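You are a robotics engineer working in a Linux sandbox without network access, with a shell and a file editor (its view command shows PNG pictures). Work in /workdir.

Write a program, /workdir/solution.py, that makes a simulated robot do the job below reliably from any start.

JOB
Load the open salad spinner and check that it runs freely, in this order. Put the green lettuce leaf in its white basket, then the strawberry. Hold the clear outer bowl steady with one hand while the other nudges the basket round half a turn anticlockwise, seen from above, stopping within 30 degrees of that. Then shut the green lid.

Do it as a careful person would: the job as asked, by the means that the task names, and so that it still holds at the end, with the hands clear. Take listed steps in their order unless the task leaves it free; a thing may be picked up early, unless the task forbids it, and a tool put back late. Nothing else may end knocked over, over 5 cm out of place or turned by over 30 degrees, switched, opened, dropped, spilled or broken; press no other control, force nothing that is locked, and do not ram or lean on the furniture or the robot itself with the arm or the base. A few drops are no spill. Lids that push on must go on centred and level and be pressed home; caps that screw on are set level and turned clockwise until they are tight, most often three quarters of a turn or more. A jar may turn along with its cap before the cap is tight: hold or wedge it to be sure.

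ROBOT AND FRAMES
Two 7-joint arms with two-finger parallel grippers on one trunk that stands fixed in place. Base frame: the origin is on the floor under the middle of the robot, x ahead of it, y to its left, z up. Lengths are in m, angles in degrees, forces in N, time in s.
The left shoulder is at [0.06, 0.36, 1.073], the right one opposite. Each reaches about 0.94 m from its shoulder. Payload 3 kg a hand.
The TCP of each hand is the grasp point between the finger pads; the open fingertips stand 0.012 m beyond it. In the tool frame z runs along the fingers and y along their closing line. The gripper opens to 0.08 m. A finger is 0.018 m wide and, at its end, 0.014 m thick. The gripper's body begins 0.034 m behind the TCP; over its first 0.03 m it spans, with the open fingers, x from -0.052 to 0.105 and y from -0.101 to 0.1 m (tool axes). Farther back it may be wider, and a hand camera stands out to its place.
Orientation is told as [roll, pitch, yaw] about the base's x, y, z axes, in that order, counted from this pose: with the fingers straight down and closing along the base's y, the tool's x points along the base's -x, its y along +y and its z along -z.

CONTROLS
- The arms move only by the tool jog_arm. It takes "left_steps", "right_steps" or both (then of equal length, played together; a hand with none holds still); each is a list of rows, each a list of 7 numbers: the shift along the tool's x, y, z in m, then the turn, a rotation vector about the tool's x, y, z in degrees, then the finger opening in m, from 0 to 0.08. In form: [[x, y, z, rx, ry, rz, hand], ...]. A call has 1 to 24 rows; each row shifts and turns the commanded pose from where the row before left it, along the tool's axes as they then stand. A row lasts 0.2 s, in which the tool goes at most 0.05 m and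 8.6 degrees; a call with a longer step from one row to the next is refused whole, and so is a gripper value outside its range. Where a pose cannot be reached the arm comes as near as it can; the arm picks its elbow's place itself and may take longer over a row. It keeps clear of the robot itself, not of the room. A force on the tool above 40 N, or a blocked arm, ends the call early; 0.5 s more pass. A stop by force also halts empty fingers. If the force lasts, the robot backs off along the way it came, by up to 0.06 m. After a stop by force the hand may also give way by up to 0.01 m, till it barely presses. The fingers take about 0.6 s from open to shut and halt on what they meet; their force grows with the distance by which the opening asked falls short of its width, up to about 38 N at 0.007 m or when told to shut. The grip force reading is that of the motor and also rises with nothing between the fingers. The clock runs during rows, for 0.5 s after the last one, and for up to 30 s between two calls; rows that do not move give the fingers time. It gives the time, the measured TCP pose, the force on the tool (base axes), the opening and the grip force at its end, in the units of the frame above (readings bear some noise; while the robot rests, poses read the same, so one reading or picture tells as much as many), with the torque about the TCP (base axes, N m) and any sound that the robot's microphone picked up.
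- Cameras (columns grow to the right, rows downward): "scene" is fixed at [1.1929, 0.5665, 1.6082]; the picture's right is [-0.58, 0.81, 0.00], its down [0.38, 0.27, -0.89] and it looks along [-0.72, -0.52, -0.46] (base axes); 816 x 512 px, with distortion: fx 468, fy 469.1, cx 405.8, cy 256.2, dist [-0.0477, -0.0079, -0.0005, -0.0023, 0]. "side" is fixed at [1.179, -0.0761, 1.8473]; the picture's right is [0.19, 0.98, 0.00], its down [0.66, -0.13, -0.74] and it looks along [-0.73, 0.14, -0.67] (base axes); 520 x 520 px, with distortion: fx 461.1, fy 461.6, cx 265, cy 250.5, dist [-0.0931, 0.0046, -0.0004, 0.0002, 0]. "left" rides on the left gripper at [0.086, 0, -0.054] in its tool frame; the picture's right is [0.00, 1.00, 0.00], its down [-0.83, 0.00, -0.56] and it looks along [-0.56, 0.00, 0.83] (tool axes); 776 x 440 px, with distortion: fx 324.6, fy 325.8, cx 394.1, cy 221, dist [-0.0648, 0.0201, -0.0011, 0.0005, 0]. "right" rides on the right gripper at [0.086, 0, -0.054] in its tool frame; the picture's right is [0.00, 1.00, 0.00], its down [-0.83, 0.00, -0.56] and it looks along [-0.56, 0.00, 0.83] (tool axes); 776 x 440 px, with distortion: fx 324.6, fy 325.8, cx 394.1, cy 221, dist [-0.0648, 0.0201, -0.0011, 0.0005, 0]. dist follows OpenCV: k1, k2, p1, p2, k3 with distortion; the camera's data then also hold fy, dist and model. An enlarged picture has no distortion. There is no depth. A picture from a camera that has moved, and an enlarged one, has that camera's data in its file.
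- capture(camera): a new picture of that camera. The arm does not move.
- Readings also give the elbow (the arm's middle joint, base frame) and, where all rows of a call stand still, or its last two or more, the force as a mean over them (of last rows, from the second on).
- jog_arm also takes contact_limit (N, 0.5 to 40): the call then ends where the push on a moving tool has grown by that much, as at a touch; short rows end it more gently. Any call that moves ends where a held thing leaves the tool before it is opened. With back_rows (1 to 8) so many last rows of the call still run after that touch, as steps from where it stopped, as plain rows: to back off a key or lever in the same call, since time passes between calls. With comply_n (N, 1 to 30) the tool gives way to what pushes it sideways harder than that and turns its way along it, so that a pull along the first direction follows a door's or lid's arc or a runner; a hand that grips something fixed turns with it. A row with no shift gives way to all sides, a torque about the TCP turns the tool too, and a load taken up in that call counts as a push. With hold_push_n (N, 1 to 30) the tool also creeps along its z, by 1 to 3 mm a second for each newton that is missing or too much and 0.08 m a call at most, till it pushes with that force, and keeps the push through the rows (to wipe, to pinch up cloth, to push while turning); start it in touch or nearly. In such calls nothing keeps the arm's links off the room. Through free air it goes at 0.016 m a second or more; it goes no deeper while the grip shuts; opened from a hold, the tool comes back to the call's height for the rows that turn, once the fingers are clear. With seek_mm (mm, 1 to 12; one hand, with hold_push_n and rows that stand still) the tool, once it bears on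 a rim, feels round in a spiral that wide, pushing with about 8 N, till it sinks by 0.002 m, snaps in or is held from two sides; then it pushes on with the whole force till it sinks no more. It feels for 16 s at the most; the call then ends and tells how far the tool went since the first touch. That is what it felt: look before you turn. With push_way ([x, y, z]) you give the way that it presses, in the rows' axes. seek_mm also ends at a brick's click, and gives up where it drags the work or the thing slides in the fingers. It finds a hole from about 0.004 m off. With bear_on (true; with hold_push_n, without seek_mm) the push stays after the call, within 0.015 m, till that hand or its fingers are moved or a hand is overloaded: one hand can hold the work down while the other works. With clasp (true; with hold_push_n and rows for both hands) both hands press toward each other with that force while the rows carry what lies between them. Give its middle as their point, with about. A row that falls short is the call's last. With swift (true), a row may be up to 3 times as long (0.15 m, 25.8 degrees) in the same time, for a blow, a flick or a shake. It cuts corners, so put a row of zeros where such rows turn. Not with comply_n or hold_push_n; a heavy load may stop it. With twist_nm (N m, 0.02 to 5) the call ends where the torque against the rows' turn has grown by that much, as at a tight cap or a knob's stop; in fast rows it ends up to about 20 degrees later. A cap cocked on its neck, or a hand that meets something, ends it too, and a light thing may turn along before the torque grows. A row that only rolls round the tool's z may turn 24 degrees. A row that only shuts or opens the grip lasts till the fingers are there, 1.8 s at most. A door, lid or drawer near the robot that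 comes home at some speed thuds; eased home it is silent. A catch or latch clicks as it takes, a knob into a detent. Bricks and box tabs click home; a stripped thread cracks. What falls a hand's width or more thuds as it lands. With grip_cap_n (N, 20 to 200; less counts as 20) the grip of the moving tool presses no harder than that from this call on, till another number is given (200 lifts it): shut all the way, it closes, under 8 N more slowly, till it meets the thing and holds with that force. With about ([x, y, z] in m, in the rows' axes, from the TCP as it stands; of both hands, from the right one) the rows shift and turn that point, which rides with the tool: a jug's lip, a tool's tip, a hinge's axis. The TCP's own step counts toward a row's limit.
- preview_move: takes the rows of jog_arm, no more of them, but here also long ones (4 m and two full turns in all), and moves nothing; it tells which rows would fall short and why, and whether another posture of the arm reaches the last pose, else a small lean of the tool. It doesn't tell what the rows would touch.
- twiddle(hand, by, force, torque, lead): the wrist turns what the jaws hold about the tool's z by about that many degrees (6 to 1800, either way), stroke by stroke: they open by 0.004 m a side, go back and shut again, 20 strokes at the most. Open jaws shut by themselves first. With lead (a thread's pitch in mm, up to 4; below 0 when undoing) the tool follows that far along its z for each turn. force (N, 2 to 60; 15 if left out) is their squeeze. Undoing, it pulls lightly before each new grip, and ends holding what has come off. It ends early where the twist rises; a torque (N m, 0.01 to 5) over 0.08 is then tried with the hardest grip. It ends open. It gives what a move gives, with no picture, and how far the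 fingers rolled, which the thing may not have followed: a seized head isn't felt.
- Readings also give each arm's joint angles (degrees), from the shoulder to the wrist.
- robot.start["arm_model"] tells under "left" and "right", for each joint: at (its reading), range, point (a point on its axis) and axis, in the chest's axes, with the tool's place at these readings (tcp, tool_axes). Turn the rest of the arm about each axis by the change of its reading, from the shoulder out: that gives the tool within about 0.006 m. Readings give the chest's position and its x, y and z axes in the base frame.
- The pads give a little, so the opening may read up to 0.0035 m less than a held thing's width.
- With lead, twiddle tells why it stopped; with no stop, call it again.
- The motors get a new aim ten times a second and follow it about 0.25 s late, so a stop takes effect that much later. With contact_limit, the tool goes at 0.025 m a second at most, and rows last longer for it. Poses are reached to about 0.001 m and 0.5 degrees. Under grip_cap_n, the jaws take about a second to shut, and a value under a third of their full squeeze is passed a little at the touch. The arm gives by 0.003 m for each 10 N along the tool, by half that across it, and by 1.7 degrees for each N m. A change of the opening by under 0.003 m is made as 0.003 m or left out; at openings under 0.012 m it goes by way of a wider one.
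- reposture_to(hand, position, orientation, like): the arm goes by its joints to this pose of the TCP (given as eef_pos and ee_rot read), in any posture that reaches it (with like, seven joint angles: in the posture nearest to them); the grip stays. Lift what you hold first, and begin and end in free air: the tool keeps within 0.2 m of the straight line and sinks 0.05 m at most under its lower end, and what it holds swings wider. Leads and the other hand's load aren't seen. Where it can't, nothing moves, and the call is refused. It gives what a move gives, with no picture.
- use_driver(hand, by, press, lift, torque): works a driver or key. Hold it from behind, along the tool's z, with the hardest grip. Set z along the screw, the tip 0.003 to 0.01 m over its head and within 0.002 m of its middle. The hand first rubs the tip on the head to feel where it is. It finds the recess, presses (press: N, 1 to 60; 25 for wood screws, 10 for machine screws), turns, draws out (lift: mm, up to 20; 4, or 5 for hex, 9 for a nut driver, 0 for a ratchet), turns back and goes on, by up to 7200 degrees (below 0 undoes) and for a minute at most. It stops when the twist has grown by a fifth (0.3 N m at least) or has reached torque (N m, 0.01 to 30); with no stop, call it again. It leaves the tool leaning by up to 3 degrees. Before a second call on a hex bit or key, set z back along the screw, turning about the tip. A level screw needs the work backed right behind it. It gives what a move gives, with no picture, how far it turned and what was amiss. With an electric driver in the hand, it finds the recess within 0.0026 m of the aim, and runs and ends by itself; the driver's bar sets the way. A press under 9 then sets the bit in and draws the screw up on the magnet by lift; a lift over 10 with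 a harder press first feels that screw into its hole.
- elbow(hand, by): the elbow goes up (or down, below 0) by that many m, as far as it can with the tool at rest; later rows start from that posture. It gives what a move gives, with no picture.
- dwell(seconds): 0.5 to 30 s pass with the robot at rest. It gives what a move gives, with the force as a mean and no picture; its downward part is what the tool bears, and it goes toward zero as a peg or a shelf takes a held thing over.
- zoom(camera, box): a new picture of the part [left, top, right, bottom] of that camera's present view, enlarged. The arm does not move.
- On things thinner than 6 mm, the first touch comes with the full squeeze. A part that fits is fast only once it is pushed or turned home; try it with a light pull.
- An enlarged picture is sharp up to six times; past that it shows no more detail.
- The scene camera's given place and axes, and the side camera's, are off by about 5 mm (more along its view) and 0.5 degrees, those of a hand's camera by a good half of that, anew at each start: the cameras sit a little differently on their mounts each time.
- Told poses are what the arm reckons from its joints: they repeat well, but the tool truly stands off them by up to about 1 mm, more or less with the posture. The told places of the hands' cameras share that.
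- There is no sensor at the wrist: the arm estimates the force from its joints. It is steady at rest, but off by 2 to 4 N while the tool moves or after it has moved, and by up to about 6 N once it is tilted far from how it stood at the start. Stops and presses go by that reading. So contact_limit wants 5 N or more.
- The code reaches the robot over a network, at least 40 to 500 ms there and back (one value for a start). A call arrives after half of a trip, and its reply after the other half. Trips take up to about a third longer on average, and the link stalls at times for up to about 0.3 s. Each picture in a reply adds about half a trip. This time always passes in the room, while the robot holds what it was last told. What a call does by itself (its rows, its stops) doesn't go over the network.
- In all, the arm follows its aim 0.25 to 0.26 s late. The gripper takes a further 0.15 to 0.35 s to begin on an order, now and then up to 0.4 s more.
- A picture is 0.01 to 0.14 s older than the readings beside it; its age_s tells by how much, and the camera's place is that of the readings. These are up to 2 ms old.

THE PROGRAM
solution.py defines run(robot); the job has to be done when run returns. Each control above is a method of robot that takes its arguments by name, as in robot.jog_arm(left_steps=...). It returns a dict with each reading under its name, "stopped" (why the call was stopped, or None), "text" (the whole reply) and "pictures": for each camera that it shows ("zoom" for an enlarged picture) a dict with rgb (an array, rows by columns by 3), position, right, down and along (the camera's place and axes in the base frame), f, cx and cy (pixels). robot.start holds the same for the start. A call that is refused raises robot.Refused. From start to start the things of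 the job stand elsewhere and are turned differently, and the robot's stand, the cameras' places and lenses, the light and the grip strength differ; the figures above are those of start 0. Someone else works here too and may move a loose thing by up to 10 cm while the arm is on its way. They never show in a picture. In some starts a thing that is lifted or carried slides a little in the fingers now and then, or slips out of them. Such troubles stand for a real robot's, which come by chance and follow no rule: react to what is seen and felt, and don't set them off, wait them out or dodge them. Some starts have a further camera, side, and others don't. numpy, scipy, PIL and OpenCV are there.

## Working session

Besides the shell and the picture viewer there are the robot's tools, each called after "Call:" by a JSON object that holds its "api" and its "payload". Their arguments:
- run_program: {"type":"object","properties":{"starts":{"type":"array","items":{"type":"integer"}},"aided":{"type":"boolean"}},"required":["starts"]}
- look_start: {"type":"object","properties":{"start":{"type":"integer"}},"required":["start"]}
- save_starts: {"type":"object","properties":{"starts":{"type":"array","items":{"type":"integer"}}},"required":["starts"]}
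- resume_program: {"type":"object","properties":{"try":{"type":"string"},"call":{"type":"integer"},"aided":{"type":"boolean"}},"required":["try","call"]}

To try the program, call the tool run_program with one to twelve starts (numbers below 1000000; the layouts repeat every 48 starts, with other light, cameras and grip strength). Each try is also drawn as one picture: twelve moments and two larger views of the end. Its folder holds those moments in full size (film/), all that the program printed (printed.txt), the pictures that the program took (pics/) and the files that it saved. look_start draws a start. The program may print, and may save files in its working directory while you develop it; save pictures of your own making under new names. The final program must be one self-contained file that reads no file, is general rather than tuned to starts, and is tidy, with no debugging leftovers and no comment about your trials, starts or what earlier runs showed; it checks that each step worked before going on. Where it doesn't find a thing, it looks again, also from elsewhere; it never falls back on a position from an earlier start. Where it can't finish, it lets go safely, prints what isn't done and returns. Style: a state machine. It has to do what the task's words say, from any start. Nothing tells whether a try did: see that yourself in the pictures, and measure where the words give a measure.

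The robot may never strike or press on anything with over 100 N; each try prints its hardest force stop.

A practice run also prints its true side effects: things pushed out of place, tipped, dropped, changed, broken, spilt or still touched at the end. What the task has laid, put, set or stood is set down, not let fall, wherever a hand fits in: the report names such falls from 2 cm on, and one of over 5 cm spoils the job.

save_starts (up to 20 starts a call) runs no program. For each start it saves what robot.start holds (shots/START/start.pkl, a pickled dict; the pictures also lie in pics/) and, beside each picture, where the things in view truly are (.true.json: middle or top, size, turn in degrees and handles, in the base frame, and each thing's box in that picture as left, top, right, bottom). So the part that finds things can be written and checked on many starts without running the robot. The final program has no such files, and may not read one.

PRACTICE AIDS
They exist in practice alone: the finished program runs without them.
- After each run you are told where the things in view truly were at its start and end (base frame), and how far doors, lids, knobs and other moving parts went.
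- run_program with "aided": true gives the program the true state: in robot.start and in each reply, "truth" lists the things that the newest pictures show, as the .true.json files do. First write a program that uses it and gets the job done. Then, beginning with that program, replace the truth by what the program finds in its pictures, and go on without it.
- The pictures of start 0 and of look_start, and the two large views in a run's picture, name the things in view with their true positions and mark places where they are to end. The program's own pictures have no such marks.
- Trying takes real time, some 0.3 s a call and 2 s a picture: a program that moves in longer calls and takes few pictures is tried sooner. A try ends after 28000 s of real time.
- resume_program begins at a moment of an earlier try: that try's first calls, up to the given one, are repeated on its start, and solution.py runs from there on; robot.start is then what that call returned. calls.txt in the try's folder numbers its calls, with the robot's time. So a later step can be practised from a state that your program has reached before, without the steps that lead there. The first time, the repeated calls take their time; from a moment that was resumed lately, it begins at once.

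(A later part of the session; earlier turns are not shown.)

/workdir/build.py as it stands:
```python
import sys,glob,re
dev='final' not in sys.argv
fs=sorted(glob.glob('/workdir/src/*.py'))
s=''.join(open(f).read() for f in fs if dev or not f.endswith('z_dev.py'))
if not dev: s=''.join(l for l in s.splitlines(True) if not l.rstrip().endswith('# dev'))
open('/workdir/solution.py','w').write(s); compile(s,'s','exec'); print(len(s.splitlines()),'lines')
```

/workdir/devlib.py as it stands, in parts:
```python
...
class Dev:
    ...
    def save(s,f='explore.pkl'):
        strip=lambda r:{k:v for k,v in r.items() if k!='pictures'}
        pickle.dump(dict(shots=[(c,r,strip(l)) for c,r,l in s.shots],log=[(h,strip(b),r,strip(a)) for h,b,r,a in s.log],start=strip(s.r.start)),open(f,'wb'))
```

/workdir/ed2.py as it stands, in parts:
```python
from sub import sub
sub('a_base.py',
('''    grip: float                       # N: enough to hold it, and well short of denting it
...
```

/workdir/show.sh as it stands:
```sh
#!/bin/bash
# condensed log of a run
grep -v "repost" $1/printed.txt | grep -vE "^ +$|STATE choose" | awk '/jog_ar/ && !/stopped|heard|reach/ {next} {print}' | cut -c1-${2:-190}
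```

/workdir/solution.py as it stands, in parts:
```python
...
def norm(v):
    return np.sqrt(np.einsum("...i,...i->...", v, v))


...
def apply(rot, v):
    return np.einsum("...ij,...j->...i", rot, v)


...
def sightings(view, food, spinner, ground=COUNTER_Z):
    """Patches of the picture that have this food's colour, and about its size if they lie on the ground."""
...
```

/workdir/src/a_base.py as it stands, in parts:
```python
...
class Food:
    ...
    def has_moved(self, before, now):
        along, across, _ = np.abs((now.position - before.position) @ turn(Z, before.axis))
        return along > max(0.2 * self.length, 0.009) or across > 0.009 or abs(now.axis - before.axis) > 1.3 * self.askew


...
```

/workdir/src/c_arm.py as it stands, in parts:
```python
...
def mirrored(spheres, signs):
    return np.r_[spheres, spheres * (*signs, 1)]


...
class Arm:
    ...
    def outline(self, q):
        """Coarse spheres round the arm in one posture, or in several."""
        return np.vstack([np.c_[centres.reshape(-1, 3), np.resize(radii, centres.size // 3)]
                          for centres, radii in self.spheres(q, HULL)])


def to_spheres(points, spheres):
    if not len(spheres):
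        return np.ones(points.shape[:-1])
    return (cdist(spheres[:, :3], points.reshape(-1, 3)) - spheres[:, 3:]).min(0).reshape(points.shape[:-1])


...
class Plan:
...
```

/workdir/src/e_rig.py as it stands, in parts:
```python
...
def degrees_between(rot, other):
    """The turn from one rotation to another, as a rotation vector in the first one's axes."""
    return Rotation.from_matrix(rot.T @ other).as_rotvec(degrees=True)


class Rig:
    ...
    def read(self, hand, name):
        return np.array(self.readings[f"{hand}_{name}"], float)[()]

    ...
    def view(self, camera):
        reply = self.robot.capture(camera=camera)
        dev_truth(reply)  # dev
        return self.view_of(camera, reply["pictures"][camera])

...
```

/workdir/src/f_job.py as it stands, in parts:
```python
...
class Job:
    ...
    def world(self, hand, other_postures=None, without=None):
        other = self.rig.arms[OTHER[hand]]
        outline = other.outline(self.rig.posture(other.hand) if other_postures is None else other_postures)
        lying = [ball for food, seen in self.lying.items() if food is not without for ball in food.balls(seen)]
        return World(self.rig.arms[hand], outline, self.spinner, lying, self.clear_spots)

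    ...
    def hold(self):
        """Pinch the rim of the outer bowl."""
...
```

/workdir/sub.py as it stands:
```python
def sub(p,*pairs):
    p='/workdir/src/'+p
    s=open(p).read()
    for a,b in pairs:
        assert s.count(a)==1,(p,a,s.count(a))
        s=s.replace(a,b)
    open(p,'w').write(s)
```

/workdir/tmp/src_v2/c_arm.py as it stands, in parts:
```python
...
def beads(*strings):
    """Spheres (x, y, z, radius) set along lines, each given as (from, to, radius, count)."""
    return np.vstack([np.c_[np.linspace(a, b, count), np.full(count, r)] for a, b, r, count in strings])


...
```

```bash
cd /workdir; ./show.sh runs/047_start117 200 | sed -n 140,200p; ls runs/047_start117/pics | head -80; grep -n "capture" runs/047_start117/calls.txt | head -60
```

```text
    food strawberry [0.7396 0.4031] 50 w 0.95 eyes 1 ERR [-1.4 -3.9] -10
    plan grasping left cost 10.08 fault 0.0006 [-2.993 -0.454  0.059  0.    -0.03  -0.008  0.018] [-54.  84. 101.  69. -61. 104. -98.]
    food strawberry [0.7402 0.4031] 10 w 0.94 eyes 1 ERR [-0.8 -3.9] -50
pick: the strawberry has been moved
STATE recover 255.5
STATE survey 259.1
    spinner score 1.30
    spinner [0.6543 0.1916] 98.9 ERR [-0.7 -1.4] -0.1
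    food strawberry [0.7399 0.403 ] 50 w 2.21 eyes 2 ERR [-1.1 -4. ] -10
STATE pick 259.1
    plan grasping left cost 10.28 fault 0.0000 [-0.117  0.44  -0.167  0.     0.015  0.006  0.005] [-50.  83. 102.  61. -62. 108.  64.]
    plan placing left cost 1.65 fault 0.0000 [-2.185  0.126 -0.298  0.     0.002  0.96 ] [ -4.  18.  26.  94. -19.  86. -98.]
    plan grasping right cost 7.97 fault 0.1424 [-3.483  1.016 -0.13   0.     0.009 -0.064  0.003] [  64.   79.  -35.   31.   16.   19. -153.]
    food strawberry [0.7411 0.4069] 50 w 0.91 eyes 1 ERR [ 0.1 -0.1] -10
    plan grasping left cost 10.21 fault 0.0000 [-0.117  0.44  -0.167  0.     0.015  0.006  0.005] [-51.  79.  96.  60. -56. 106.  62.]
    food strawberry [0.7404 0.4061] 50 w 0.94 eyes 1 ERR [-0.6 -0.9] -10
        forces 0.5 0.9 0.5 0.9 0.8
       316.4 left jog_ar at [0.7417 0.4086 0.9223] off [-0.3 -0.3  0.1] F [-0.2 -0.9  1.2] gap 0.0290/0.0290 2.0 N stopped in row 3 (left hand): the held thing left the tool; the commanded pose is now
        forces 2.0 1.3 1.6 2.2 1.3
STATE place 323.5
        truth strawberry ([0.631, 0.207, 1.067], -18.0, 20)
    ring score 0.47
    spinner [0.6535 0.1916] 98.9 ERR [-1.5 -1.4] -0.1
    plan placing left cost 1.14 fault 0.0000 [-2.185  0.126 -0.298  0.     0.002  0.96 ] [ -4.  18.  27.  94. -19.  86. -98.]
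        truth strawberry ([0.63, 0.206, 0.952], -18.0, 20)
STATE inspect 343.0
    plan looking left cost 0.52 fault 0.0000 [ 1.049  0.074 -2.001  0.356] [ -1.  11.  31.  93. -36.  83. -79.]
        truth leaf ([0.674, 0.222, 0.92], -144.0, 0) | strawberry ([0.623, 0.195, 0.93], -17.0, 26) | basket -0.1
    ring score 0.75
    spinner [0.6537 0.193 ] 98.9 ERR [-1.3 -0. ] -0.1
    lid score 0.19
    spinner [0.6537 0.193 ] 99.4 ERR [-1.3 -0. ] 0.4
    contents ['1.16', '0.43'] turned 0 true -0.1
STATE hold 345.4
    plan nudging right cost 1.15 fault 0.0004 [-1.181 -2.588  0.05   0.119] [  9.  43.  46.  66. -32.  75. -78.]
    plan holding left cost 1.54 fault 0.0000 [ 0.81  -0.168 -0.245] [  2. -20.  12. 141.  -7.  43.  74.]
    plan nudging left cost 0.83 fault 0.0000 [-3.137  2.73   0.033  0.087] [ -5.  -8.  19. 125.   9.  61. -29.]
    plan holding right cost 1.09 fault 0.0001 [ 3.549  0.084 -0.019] [ 17.  54.  35.  40. -16.  88.  14.]
    ring score 0.45
    spinner [0.6543 0.1919] 99.4 ERR [-0.7 -1.1] 0.4
    plan holding right cost 0.12 fault 0.0001 [ 3.549  0.084 -0.019] [ 17.  54.  34.  40. -16.  88.  14.]
STATE nudge 370.2
    plan nudging left cost 0.78 fault 0.0000 [-3.137  2.73   0.033  0.087] [ -9.  -8.  23. 125.   9.  61. -29.]
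       383.9 left jog_ar at [0.5569 0.2183 1.026 ] off [-0.1 -0.2  6. ] F [-0.9 -0.1  2.4] gap 0.0000/0.0000 2.6 N stopped in row 12 (left hand): the force on the tool changed by as much as was asked;
STATE inspect 430.2
    plan looking left cost 0.60 fault 0.0000 [ 0.808  0.072 -2.455  0.319] [   1.   -0.   22.  113.  -32.   56. -101.]
        truth leaf ([0.636, 0.163, 0.92], 36.0, 0) | strawberry ([0.687, 0.189, 0.93], 162.0, 26) | spinner ([0.654, 0.199, 0.964], 9.0, 0) | basket 179.1
    ring score 0.75
    spinner [0.6547 0.1914] 99.4 ERR [-0.3  0.4] 0.5
    lid score 0.16
    spinner [0.6547 0.1914] 99.4 ERR [-0.3  0.4] 0.5
    contents ['1.18', '0.49'] turned 178 true 179.1
STATE shut 437.9
    plan shutting left cost 0.99 fault 0.0001 [0.    0.966 0.26  0.034 0.108 0.011] [ -12.   11.  -24.   99.   85.  116. -111.]
    plan shutting right cost 8.27 fault 0.0301 [ 0.21   0.927  3.558  0.564  0.936 -0.207] [ 17.  77.  95.  54.  -0.  15. 103.]
    lid score 0.30
    spinner [0.6547 0.1914] 99.2 ERR [-0.3  0.4] 0.3
    plan shutting left cost 0.66 fault 0.0001 [0.    0.966 0.26  0.034 0.108 0.011] [ -14.   11.  -21.   99.   84.  116. -111.]
        truth leaf ([0.636, 0.164, 0.92], 36.0, 0) | basket 178.9 | lid 104.9
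        truth leaf ([0.635, 0.163, 0.92], 35.0, 0) | basket 178.6 | lid 11.8
       471.2 left jog_ar at [0.6775 0.0538 1.0283] off [0.4 0.6 4.3] F [-1.2 -1.1  0. ] gap 0.0499/0.0480 18.0 N stopped in row 21 (left hand): the force on the tool changed by as much as was asked; t
000_left.json
000_left.png
000_right.json
000_right.png
000_scene.json
000_scene.png
000_side.json
000_side.png
008_right.json
008_right.png
010_right.json
010_right.png
066_right.json
066_right.png
069_right.json
069_right.png
075_right.json
075_right.png
078_right.json
078_right.png
083_right.json
083_right.png
084_scene.json
084_scene.png
085_side.json
085_side.png
086_left.json
086_left.png
087_right.json
087_right.png
106_left.json
106_left.png
107_scene.json
107_scene.png
108_side.json
108_side.png
109_left.json
109_left.png
110_right.json
110_right.png
111_scene.json
111_scene.png
112_side.json
112_side.png
113_left.json
113_left.png
114_right.json
114_right.png
121_left.json
121_left.png
124_left.json
124_left.png
126_left.json
126_left.png
129_scene.json
129_scene.png
130_side.json
130_side.png
131_left.json
131_left.png
132_right.json
132_right.png
136_left.json
136_left.png
138_left.json
138_left.png
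141_scene.json
141_scene.png
142_side.json
142_side.png
143_left.json
143_left.png
144_right.json
144_right.png
147_left.json
147_left.png
150_left.json
150_left.png
152_left.json
152_left.png
6:6 13.7 s capture
8:8 17.9 s capture
53:53 78.4 s capture
55:55 85.5 s capture
60:60 92.8 s capture
63:63 95.0 s capture
67:67 103.6 s capture
68:68 110.6 s capture
69:69 110.8 s capture
70:70 111.0 s capture
71:71 111.2 s capture
84:84 142.0 s capture
85:85 148.2 s capture
86:86 148.4 s capture
87:87 148.5 s capture
88:88 148.7 s capture
89:89 156.4 s capture
90:90 156.6 s capture
91:91 156.8 s capture
92:92 156.9 s capture
98:98 172.3 s capture
100:100 173.9 s capture
102:102 178.0 s capture
105:105 181.7 s capture
106:106 181.9 s capture
107:107 182.1 s capture
108:108 182.2 s capture
111:111 191.8 s capture
113:113 195.4 s capture
116:116 198.8 s capture
117:117 199.0 s capture
118:118 199.2 s capture
119:119 199.3 s capture
122:122 209.0 s capture
124:124 210.6 s capture
126:126 212.1 s capture
128:128 213.7 s capture
130:130 217.4 s capture
133:133 221.1 s capture
134:134 221.3 s capture
135:135 221.4 s capture
136:136 221.6 s capture
139:139 231.0 s capture
141:141 232.6 s capture
143:143 234.1 s capture
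145:145 237.7 s capture
148:148 241.4 s capture
149:149 241.5 s capture
150:150 241.7 s capture
151:151 241.9 s capture
154:154 251.5 s capture
156:156 255.6 s capture
159:159 259.2 s capture
160:160 259.4 s capture
161:161 259.6 s capture
162:162 259.8 s capture
166:166 273.7 s capture
168:168 277.6 s capture
208:208 333.1 s capture
210:210 338.7 s capture
```

```bash
cd /workdir; python - <<'E'
from PIL import Image
a=Image.open('runs/047_start117/pics/124_left.png'); b=Image.open('runs/047_start117/pics/126_left.png')
c=Image.new('RGB',(776,880)); c.paste(a,(0,0)); c.paste(b,(0,440)); c.save('tmp/v.png')
E
```

```text
(no output)
```

View /workdir/tmp/v.png

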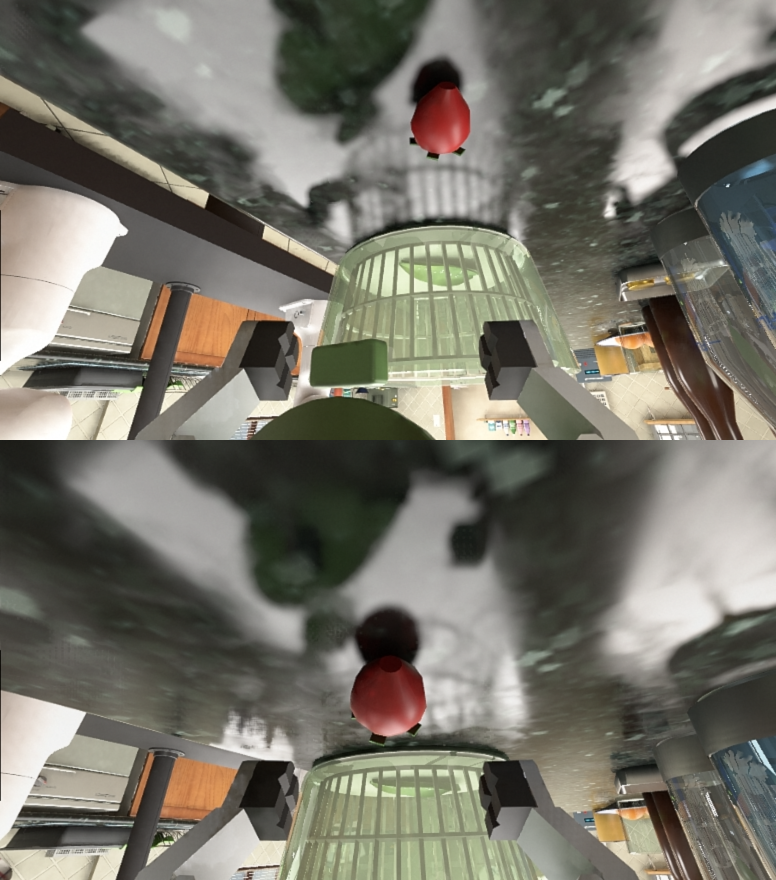

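```bash
cd /workdir; for s in 109 96 114 99 104; do echo "=== $s"; ./show.sh runs/047_start$s 210 | grep -B7 -A1 -E "^[a-z_]+: " ; done
```

```text
=== 109
    plan grasping right cost 7.76 fault 0.0004 [ 0.319 -0.561  0.    -0.002  0.025 -0.015  0.014] [-30.  22.  35. 120.   1.  12. -25.]
    plan placing right cost 2.14 fault 0.0005 [ 1.94   0.037 -0.297  0.006  0.003  0.964] [ 18.  40.   8.  59.  -9.  65. -85.]
    plan grasping left cost 20.31 fault 0.0607 [ 2.467  0.997  0.    -0.003  0.06  -0.04   0.017] [  43.   59.   -9.   61.   -2.    4. -168.]
    food lettuce leaf [ 0.8104 -0.2577] 10 w 0.75 eyes 1 ERR [5.4 7.3] 4
    plan grasping right cost 11.36 fault 0.0017 [ 0.294 -0.572  0.    -0.008  0.06   0.03   0.036] [-42.  29.  46. 124. -32.   7.  -2.]
    food lettuce leaf [ 0.8281 -0.2529] 16 w 0.51 eyes 1 ERR [23.1 12.1] 10
    plan grasping right cost 11.02 fault 0.0084 [ 3.147  1.032  0.    -0.008 -0.02  -0.045  0.008] [ -56.   48.   65.  116. -150.   20.  -73.]
pick: the right hand has no room for it
STATE recover 27.7
--
    plan grasping right cost 5.18 fault 0.0005 [ 0.23  -0.548  0.    -0.001  0.03  -0.007  0.006] [-46.  23.  49. 123. -25.  13.  -0.]
    plan placing right cost 2.19 fault 0.0006 [ 1.771 -0.005 -0.288  0.012  0.003  0.964] [  9.  44.  26.  56. -23.  68. -70.]
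    plan grasping left cost 13.20 fault 0.0620 [ 2.761  0.959  0.    -0.007 -0.031 -0.023  0.012] [  70.   59.  -40.   77.  -20.    7. -116.]
    food lettuce leaf [ 0.8102 -0.259 ] 7 w 0.78 eyes 1 ERR [5.2 6. ] 1
    plan grasping right cost 10.81 fault 0.0015 [ 0.357 -0.571  0.    -0.008  0.034  0.014  0.036] [-36.  28.  42. 119. -18.  10. -13.]
    food lettuce leaf [ 0.817 -0.257] 12 w 0.67 eyes 1 ERR [12.  8.] 6
    plan grasping right cost 11.29 fault 0.0045 [ 0.271 -0.598  0.    -0.008  0.055  0.047  0.046] [-43.  33.  48. 121. -46.   8.  11.]
pick: the right hand has no room for it
STATE recover 53.2
--
    plan placing left cost 1.96 fault 0.0005 [ 2.832  0.257  0.282  0.004 -0.002  0.964] [  28.   54.    4.   42.   10.   67. -173.]
    food strawberry [0.682  0.1946] 0 w 0.90 eyes 1 ERR [-1.  -0.4] 2
    plan grasping left cost 0.15 fault 0.0000 [-0.018 -0.012 -0.009  0.     0.001 -0.005  0.005] [-13.  21.  31. 101. -12.  61.  22.]
    food strawberry [0.6814 0.1943] -10 w 0.84 eyes 1 ERR [-1.6 -0.7] -8
    plan grasping left cost 0.13 fault 0.0000 [-0.018 -0.012 -0.009  0.     0.001 -0.005  0.005] [-14.  21.  33. 101. -12.  61.  12.]
        truth strawberry ([0.702, 0.248, 0.914], 87.0, 0)
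    food strawberry [0.7002 0.2474] -10 w 0.93 eyes 1 ERR [-1.8 -0.6] -7
pick: the strawberry has been moved
STATE recover 230.9
=== 96
    food lettuce leaf [ 0.6615 -0.2086] -67 w 0.85 eyes 1 ERR [-1.5  2.4] 1
    plan grasping right cost 1.12 fault 0.0000 [ 0.07  -0.288  0.    -0.     0.001 -0.     0.   ] [ 20.  13.   1. 110. -20.  57.  95.]
    food lettuce leaf [ 0.6623 -0.2108] -67 w 0.80 eyes 1 ERR [-0.7  0.2] 1
        forces 0.8 0.5 0.3 0.6 0.4
        forces 1.4 1.2 1.2 0.9 1.1
        forces 2.0 1.9 1.8 1.9 2.1
STATE place 71.3
place: stopped (right hand): the held thing left the tool; the commanded pose is now the measured one
STATE recover 73.6
--
    plan placing left cost 2.46 fault 0.0005 [-0.32   0.412 -0.28  -0.003  0.001  0.968] [-33.  38.  65.  87. -12.  95.  18.]
    food strawberry [0.6258 0.3955] 15 w 0.88 eyes 1 ERR [-2.2  0.5] -1
    plan grasping left cost 0.87 fault 0.0000 [ 0.127  0.081 -0.059  0.     0.013  0.004  0.011] [-81.  41.  87. 115. -39.  71.  44.]
    food strawberry [0.6255 0.3951] 15 w 0.88 eyes 1 ERR [-2.5  0.1] -1
    plan grasping left cost 0.73 fault 0.0000 [ 0.127  0.081 -0.059  0.     0.013  0.004  0.011] [-80.  39.  85. 115. -36.  69.  43.]
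        truth strawberry ([0.652, 0.346, 0.914], 100.0, 0)
    food strawberry [0.6488 0.3464] 15 w 0.98 eyes 1 ERR [-3.2  0.4] 5
pick: the strawberry has been moved
STATE recover 164.4
--
    spinner [0.6181 0.1767] -180.7 ERR [-0.9  0.7] -0.2
    lid score 0.38
    spinner [0.6181 0.1767] -180.4 ERR [-0.9  0.7] 0.1
    contents ['1.08', '0.71'] turned 181 true 182.3
STATE shut 325.4
    plan shutting left cost 1.76 fault 0.0001 [ 0.     0.991  1.621 -0.132 -0.055 -0.004] [-80.  48. 146. 109. -38. 106.  61.]
    plan shutting right cost 6.58 fault 0.0006 [ 0.285 -0.707 -0.067  0.143 -0.296  0.097] [ -10.   18.   95.  124. -127.  101.  -63.]
shut: the left arm took another posture
STATE recover 339.1
=== 114
    spinner [0.4506 0.4623] 108.8 ERR [-1.4 -0.7] -0.8
    lid score 0.10
    spinner [0.4506 0.4623] 108.4 ERR [-1.4 -0.7] -1.1
    contents ['1.14', '0.43'] turned 178 true 176.8
STATE shut 319.1
    plan shutting left cost 0.95 fault 0.0001 [ 0.     0.669  0.539  0.049  0.538 -0.003] [ 51. -65. -75.  91.  13. 106. -80.]
    plan shutting right cost 5.50 fault 0.1582 [ 0.104 -0.114  3.347  0.384  0.493  0.132] [ 48.  58.  55.  49.  15.  15. -66.]
shut: the left arm took another posture
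STATE recover 329.4
=== 99
    plan grasping left cost 1.33 fault 0.0000 [-0.05  -0.543 -0.015  0.    -0.001 -0.001  0.   ] [  2.  15.  17. 120. -12.  15.  10.]
    food strawberry [0.7485 0.1185] -25 w 0.93 eyes 1 ERR [-1.5  0.5] -10
    plan grasping left cost 1.61 fault 0.0000 [-0.05  -0.543 -0.015  0.    -0.001 -0.001  0.   ] [ -8.  16.  27. 120.  -0.  16. -12.]
    food strawberry [0.7483 0.1182] -25 w 0.95 eyes 1 ERR [-1.7  0.2] -10
    plan grasping left cost 1.53 fault 0.0000 [-0.05  -0.543 -0.015  0.    -0.001 -0.001  0.   ] [ -8.  16.  27. 120.  -1.  16. -11.]
        truth strawberry ([0.779, 0.071, 0.914], 65.0, 0)
    food strawberry [0.7815 0.0678] -35 w 0.98 eyes 1 ERR [ 2.5 -3.2] -10
pick: the strawberry has been moved
STATE recover 122.0
=== 104
STATE pick 0.0
    plan grasping right cost 1.12 fault 0.0000 [-0.033  0.002  0.     0.     0.001  0.01   0.002] [  5.  -7.  -3. 135.  -1.  52. -54.]
    plan placing right cost 1.42 fault 0.0004 [ 1.435  0.1   -0.347  0.006  0.001  0.957] [ 36.  32.  -1.  71. -19.  67. -42.]
    food lettuce leaf [ 0.5528 -0.3381] 59 w 0.83 eyes 1 ERR [-4.2 -5.1] 2
    plan grasping right cost 0.66 fault 0.0000 [-0.033  0.002  0.     0.     0.001  0.01   0.002] [  9.  -7.  -6. 135.  -1.  52. -53.]
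        truth leaf ([0.589, -0.289, 0.904], 147.0, 0)
    food lettuce leaf [ 0.587  -0.2899] 59 w 0.80 eyes 1 ERR [-2.  -0.9] 2
pick: the lettuce leaf has been moved
STATE recover 19.9
```

```bash
cd /workdir; python - <<'E'
from sub import sub
sub('a_base.py',("""        return along > max(0.2 * self.length, 0.009) or across > 0.009 or abs(now.axis - before.axis) > 1.3 * self.askew
""","""        swung = abs(now.axis - before.axis) * (self.reach - self.width / 2)
        return along > max(0.2 * self.length, 0.009) or across > 0.009 or swung > 0.01
"""))
E
python build.py final; awk 'length>120 {print FILENAME":"FNR": "length": "$0}' src/[a-f]*.py | grep -v "# dev"; python -m pyflakes solution.py 2>&1 | head; grep -n "dev" solution.py
```

```text
1492 lines
src/c_arm.py:9: 121: # The right arm's links behind joints 3 to 6, from the shoulder, with the arm straight up.  The left is its mirror image.
src/c_arm.py:73: 124:             effect = np.concatenate([np.cross(axes, tcp[..., None, :] - apply(rots, self.points) - shifts), 0.2 * axes], -1)
src/c_arm.py:100: 121:         return [(links, self.radii)] + [(s[:, :3] @ tool.swapaxes(-1, -2) + tcp[..., None, :], s[:, 3]) for s in on_tool]
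src/c_arm.py:119: 124:     TRUNK = np.r_[beads(((-0.05, 0, 0.8), (-0.05, 0, 1.45), 0.05, 9), ((-0.04, -0.06, 1.49), (-0.04, 0.06, 1.49), 0.06, 3)),
src/c_arm.py:152: 125:         close = np.minimum(room(palm, *things.values()), room(fingers, *(things[k] for k in things if k != touches))) - 0.003
src/c_arm.py:213: 124:     return [Plan(world.arm.hand, *plan) for plan in zip(numbers, positions, rots, postures, cost, fault + (-slack).clip(0))]
src/c_arm.py:308: 131:         nodes = start + share * (goal - start) + spread * rng.random((count, 1)) * rng.normal(0, (2, 2, 3, 2, 3, 3, 7), (count, 7))
src/e_rig.py:69: 123:                 shift, swing = ((position - here) @ facing / left).round(4), (degrees_between(facing, rot) / left).round(1)
src/f_job.py:211: 123:         seen = [s for s in sightings(self.rig.view(hand), food, self.spinner) if norm(s.position - before.position) < 0.15]
src/f_job.py:358: 124:             room = (to_spheres(nudgers[..., :3], self.rig.arms[holder].outline(hold.postures[-1])) - nudgers[..., 3]).min(1)
python3.13: No module named pyflakes
```

```bash
cd /workdir; python - <<'E'
from sub import sub
sub('c_arm.py',
("# The right arm's links behind joints 3 to 6, from the shoulder, with the arm straight up.  The left is its mirror image.",
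 "# The right arm's links behind joints 3 to 6, from the shoulder, with the arm straight up.  The left is mirrored."),
("""            effect = np.concatenate([np.cross(axes, tcp[..., None, :] - apply(rots, self.points) - shifts), 0.2 * axes], -1)
""","""            levers = tcp[..., None, :] - apply(rots, self.points) - shifts
            effect = np.concatenate([np.cross(axes, levers), 0.2 * axes], -1)
"""),
("""        return [(links, self.radii)] + [(s[:, :3] @ tool.swapaxes(-1, -2) + tcp[..., None, :], s[:, 3]) for s in on_tool]
""","""        riders = [(s[:, :3] @ tool.swapaxes(-1, -2) + tcp[..., None, :], s[:, 3]) for s in on_tool]
        return [(links, self.radii), *riders]
"""),
("""    TRUNK = np.r_[beads(((-0.05, 0, 0.8), (-0.05, 0, 1.45), 0.05, 9), ((-0.04, -0.06, 1.49), (-0.04, 0.06, 1.49), 0.06, 3)),
""","""    TRUNK = np.r_[beads(((-0.05, 0, 0.8), (-0.05, 0, 1.45), 0.05, 9)),
                  beads(((-0.04, -0.06, 1.49), (-0.04, 0.06, 1.49), 0.06, 3)),
"""),
("""        close = np.minimum(room(palm, *things.values()), room(fingers, *(things[k] for k in things if k != touches))) - 0.003
""","""        untouched = [distance for name, distance in things.items() if name != touches]
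        close = np.minimum(room(palm, *things.values()), room(fingers, *untouched)) - 0.003
"""),
("""    return [Plan(world.arm.hand, *plan) for plan in zip(numbers, positions, rots, postures, cost, fault + (-slack).clip(0))]
""","""    fault = fault + (-slack).clip(0)
    return [Plan(world.arm.hand, *plan) for plan in zip(numbers, positions, rots, postures, cost, fault)]
"""),
("""        nodes = start + share * (goal - start) + spread * rng.random((count, 1)) * rng.normal(0, (2, 2, 3, 2, 3, 3, 7), (count, 7))
        aside = spread * np.c_[rng.normal(0, 0.8, (count, 2)), rng.uniform(-0.3, 3, count)]
        nodes = nodes.clip(arm.low, arm.high)
""","""        scatter = spread * rng.random((count, 1)) * rng.normal(0, (2, 2, 3, 2, 3, 3, 7), (count, 7))
        aside = spread * np.c_[rng.normal(0, 0.8, (count, 2)), rng.uniform(-0.3, 3, count)]
        nodes = (start + share * (goal - start) + scatter).clip(arm.low, arm.high)
"""))
sub('e_rig.py',
("""                shift, swing = ((position - here) @ facing / left).round(4), (degrees_between(facing, rot) / left).round(1)
""","""                shift = ((position - here) @ facing / left).round(4)
                swing = (degrees_between(facing, rot) / left).round(1)
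"""))
sub('f_job.py',
("""        seen = [s for s in sightings(self.rig.view(hand), food, self.spinner) if norm(s.position - before.position) < 0.15]
""","""        seen = [s for s in sightings(self.rig.view(hand), food, self.spinner)
                if norm(s.position - before.position) < 0.15]
"""),
("""            room = (to_spheres(nudgers[..., :3], self.rig.arms[holder].outline(hold.postures[-1])) - nudgers[..., 3]).min(1)
""","""            outline = self.rig.arms[holder].outline(hold.postures[-1])
            room = (to_spheres(nudgers[..., :3], outline) - nudgers[..., 3]).min(1)
"""))
E
python build.py final; awk 'length>120 {print FILENAME":"FNR": "length": "$0}' solution.py; grep -n "dev" solution.py; python - <<'E'
import ast,re
s=open('/workdir/solution.py').read()
t=ast.parse(s)
names=[n.id for n in ast.walk(t) if isinstance(n,ast.Name)]+[n.attr for n in ast.walk(t) if isinstance(n,ast.Attribute)]
from collections import Counter
c=Counter(names)
for n in ast.walk(t):
    if isinstance(n,(ast.FunctionDef,ast.ClassDef)) and c[n.name]==0: print('unused def',n.name)
for n in ast.walk(t):
    if isinstance(n,ast.Name) and isinstance(n.ctx,ast.Store) and c[n.id]==1 and n.id!='_': print('unused name',n.id,n.lineno)
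    if isinstance(n,ast.Attribute) and isinstance(n.ctx,ast.Store) and c[n.attr]==1: print('unused attr',n.attr,n.lineno)
E
```

```text
1500 lines
unused def __init__
unused def __init__
unused def __init__
unused def __init__
unused def __init__
unused def __init__
```

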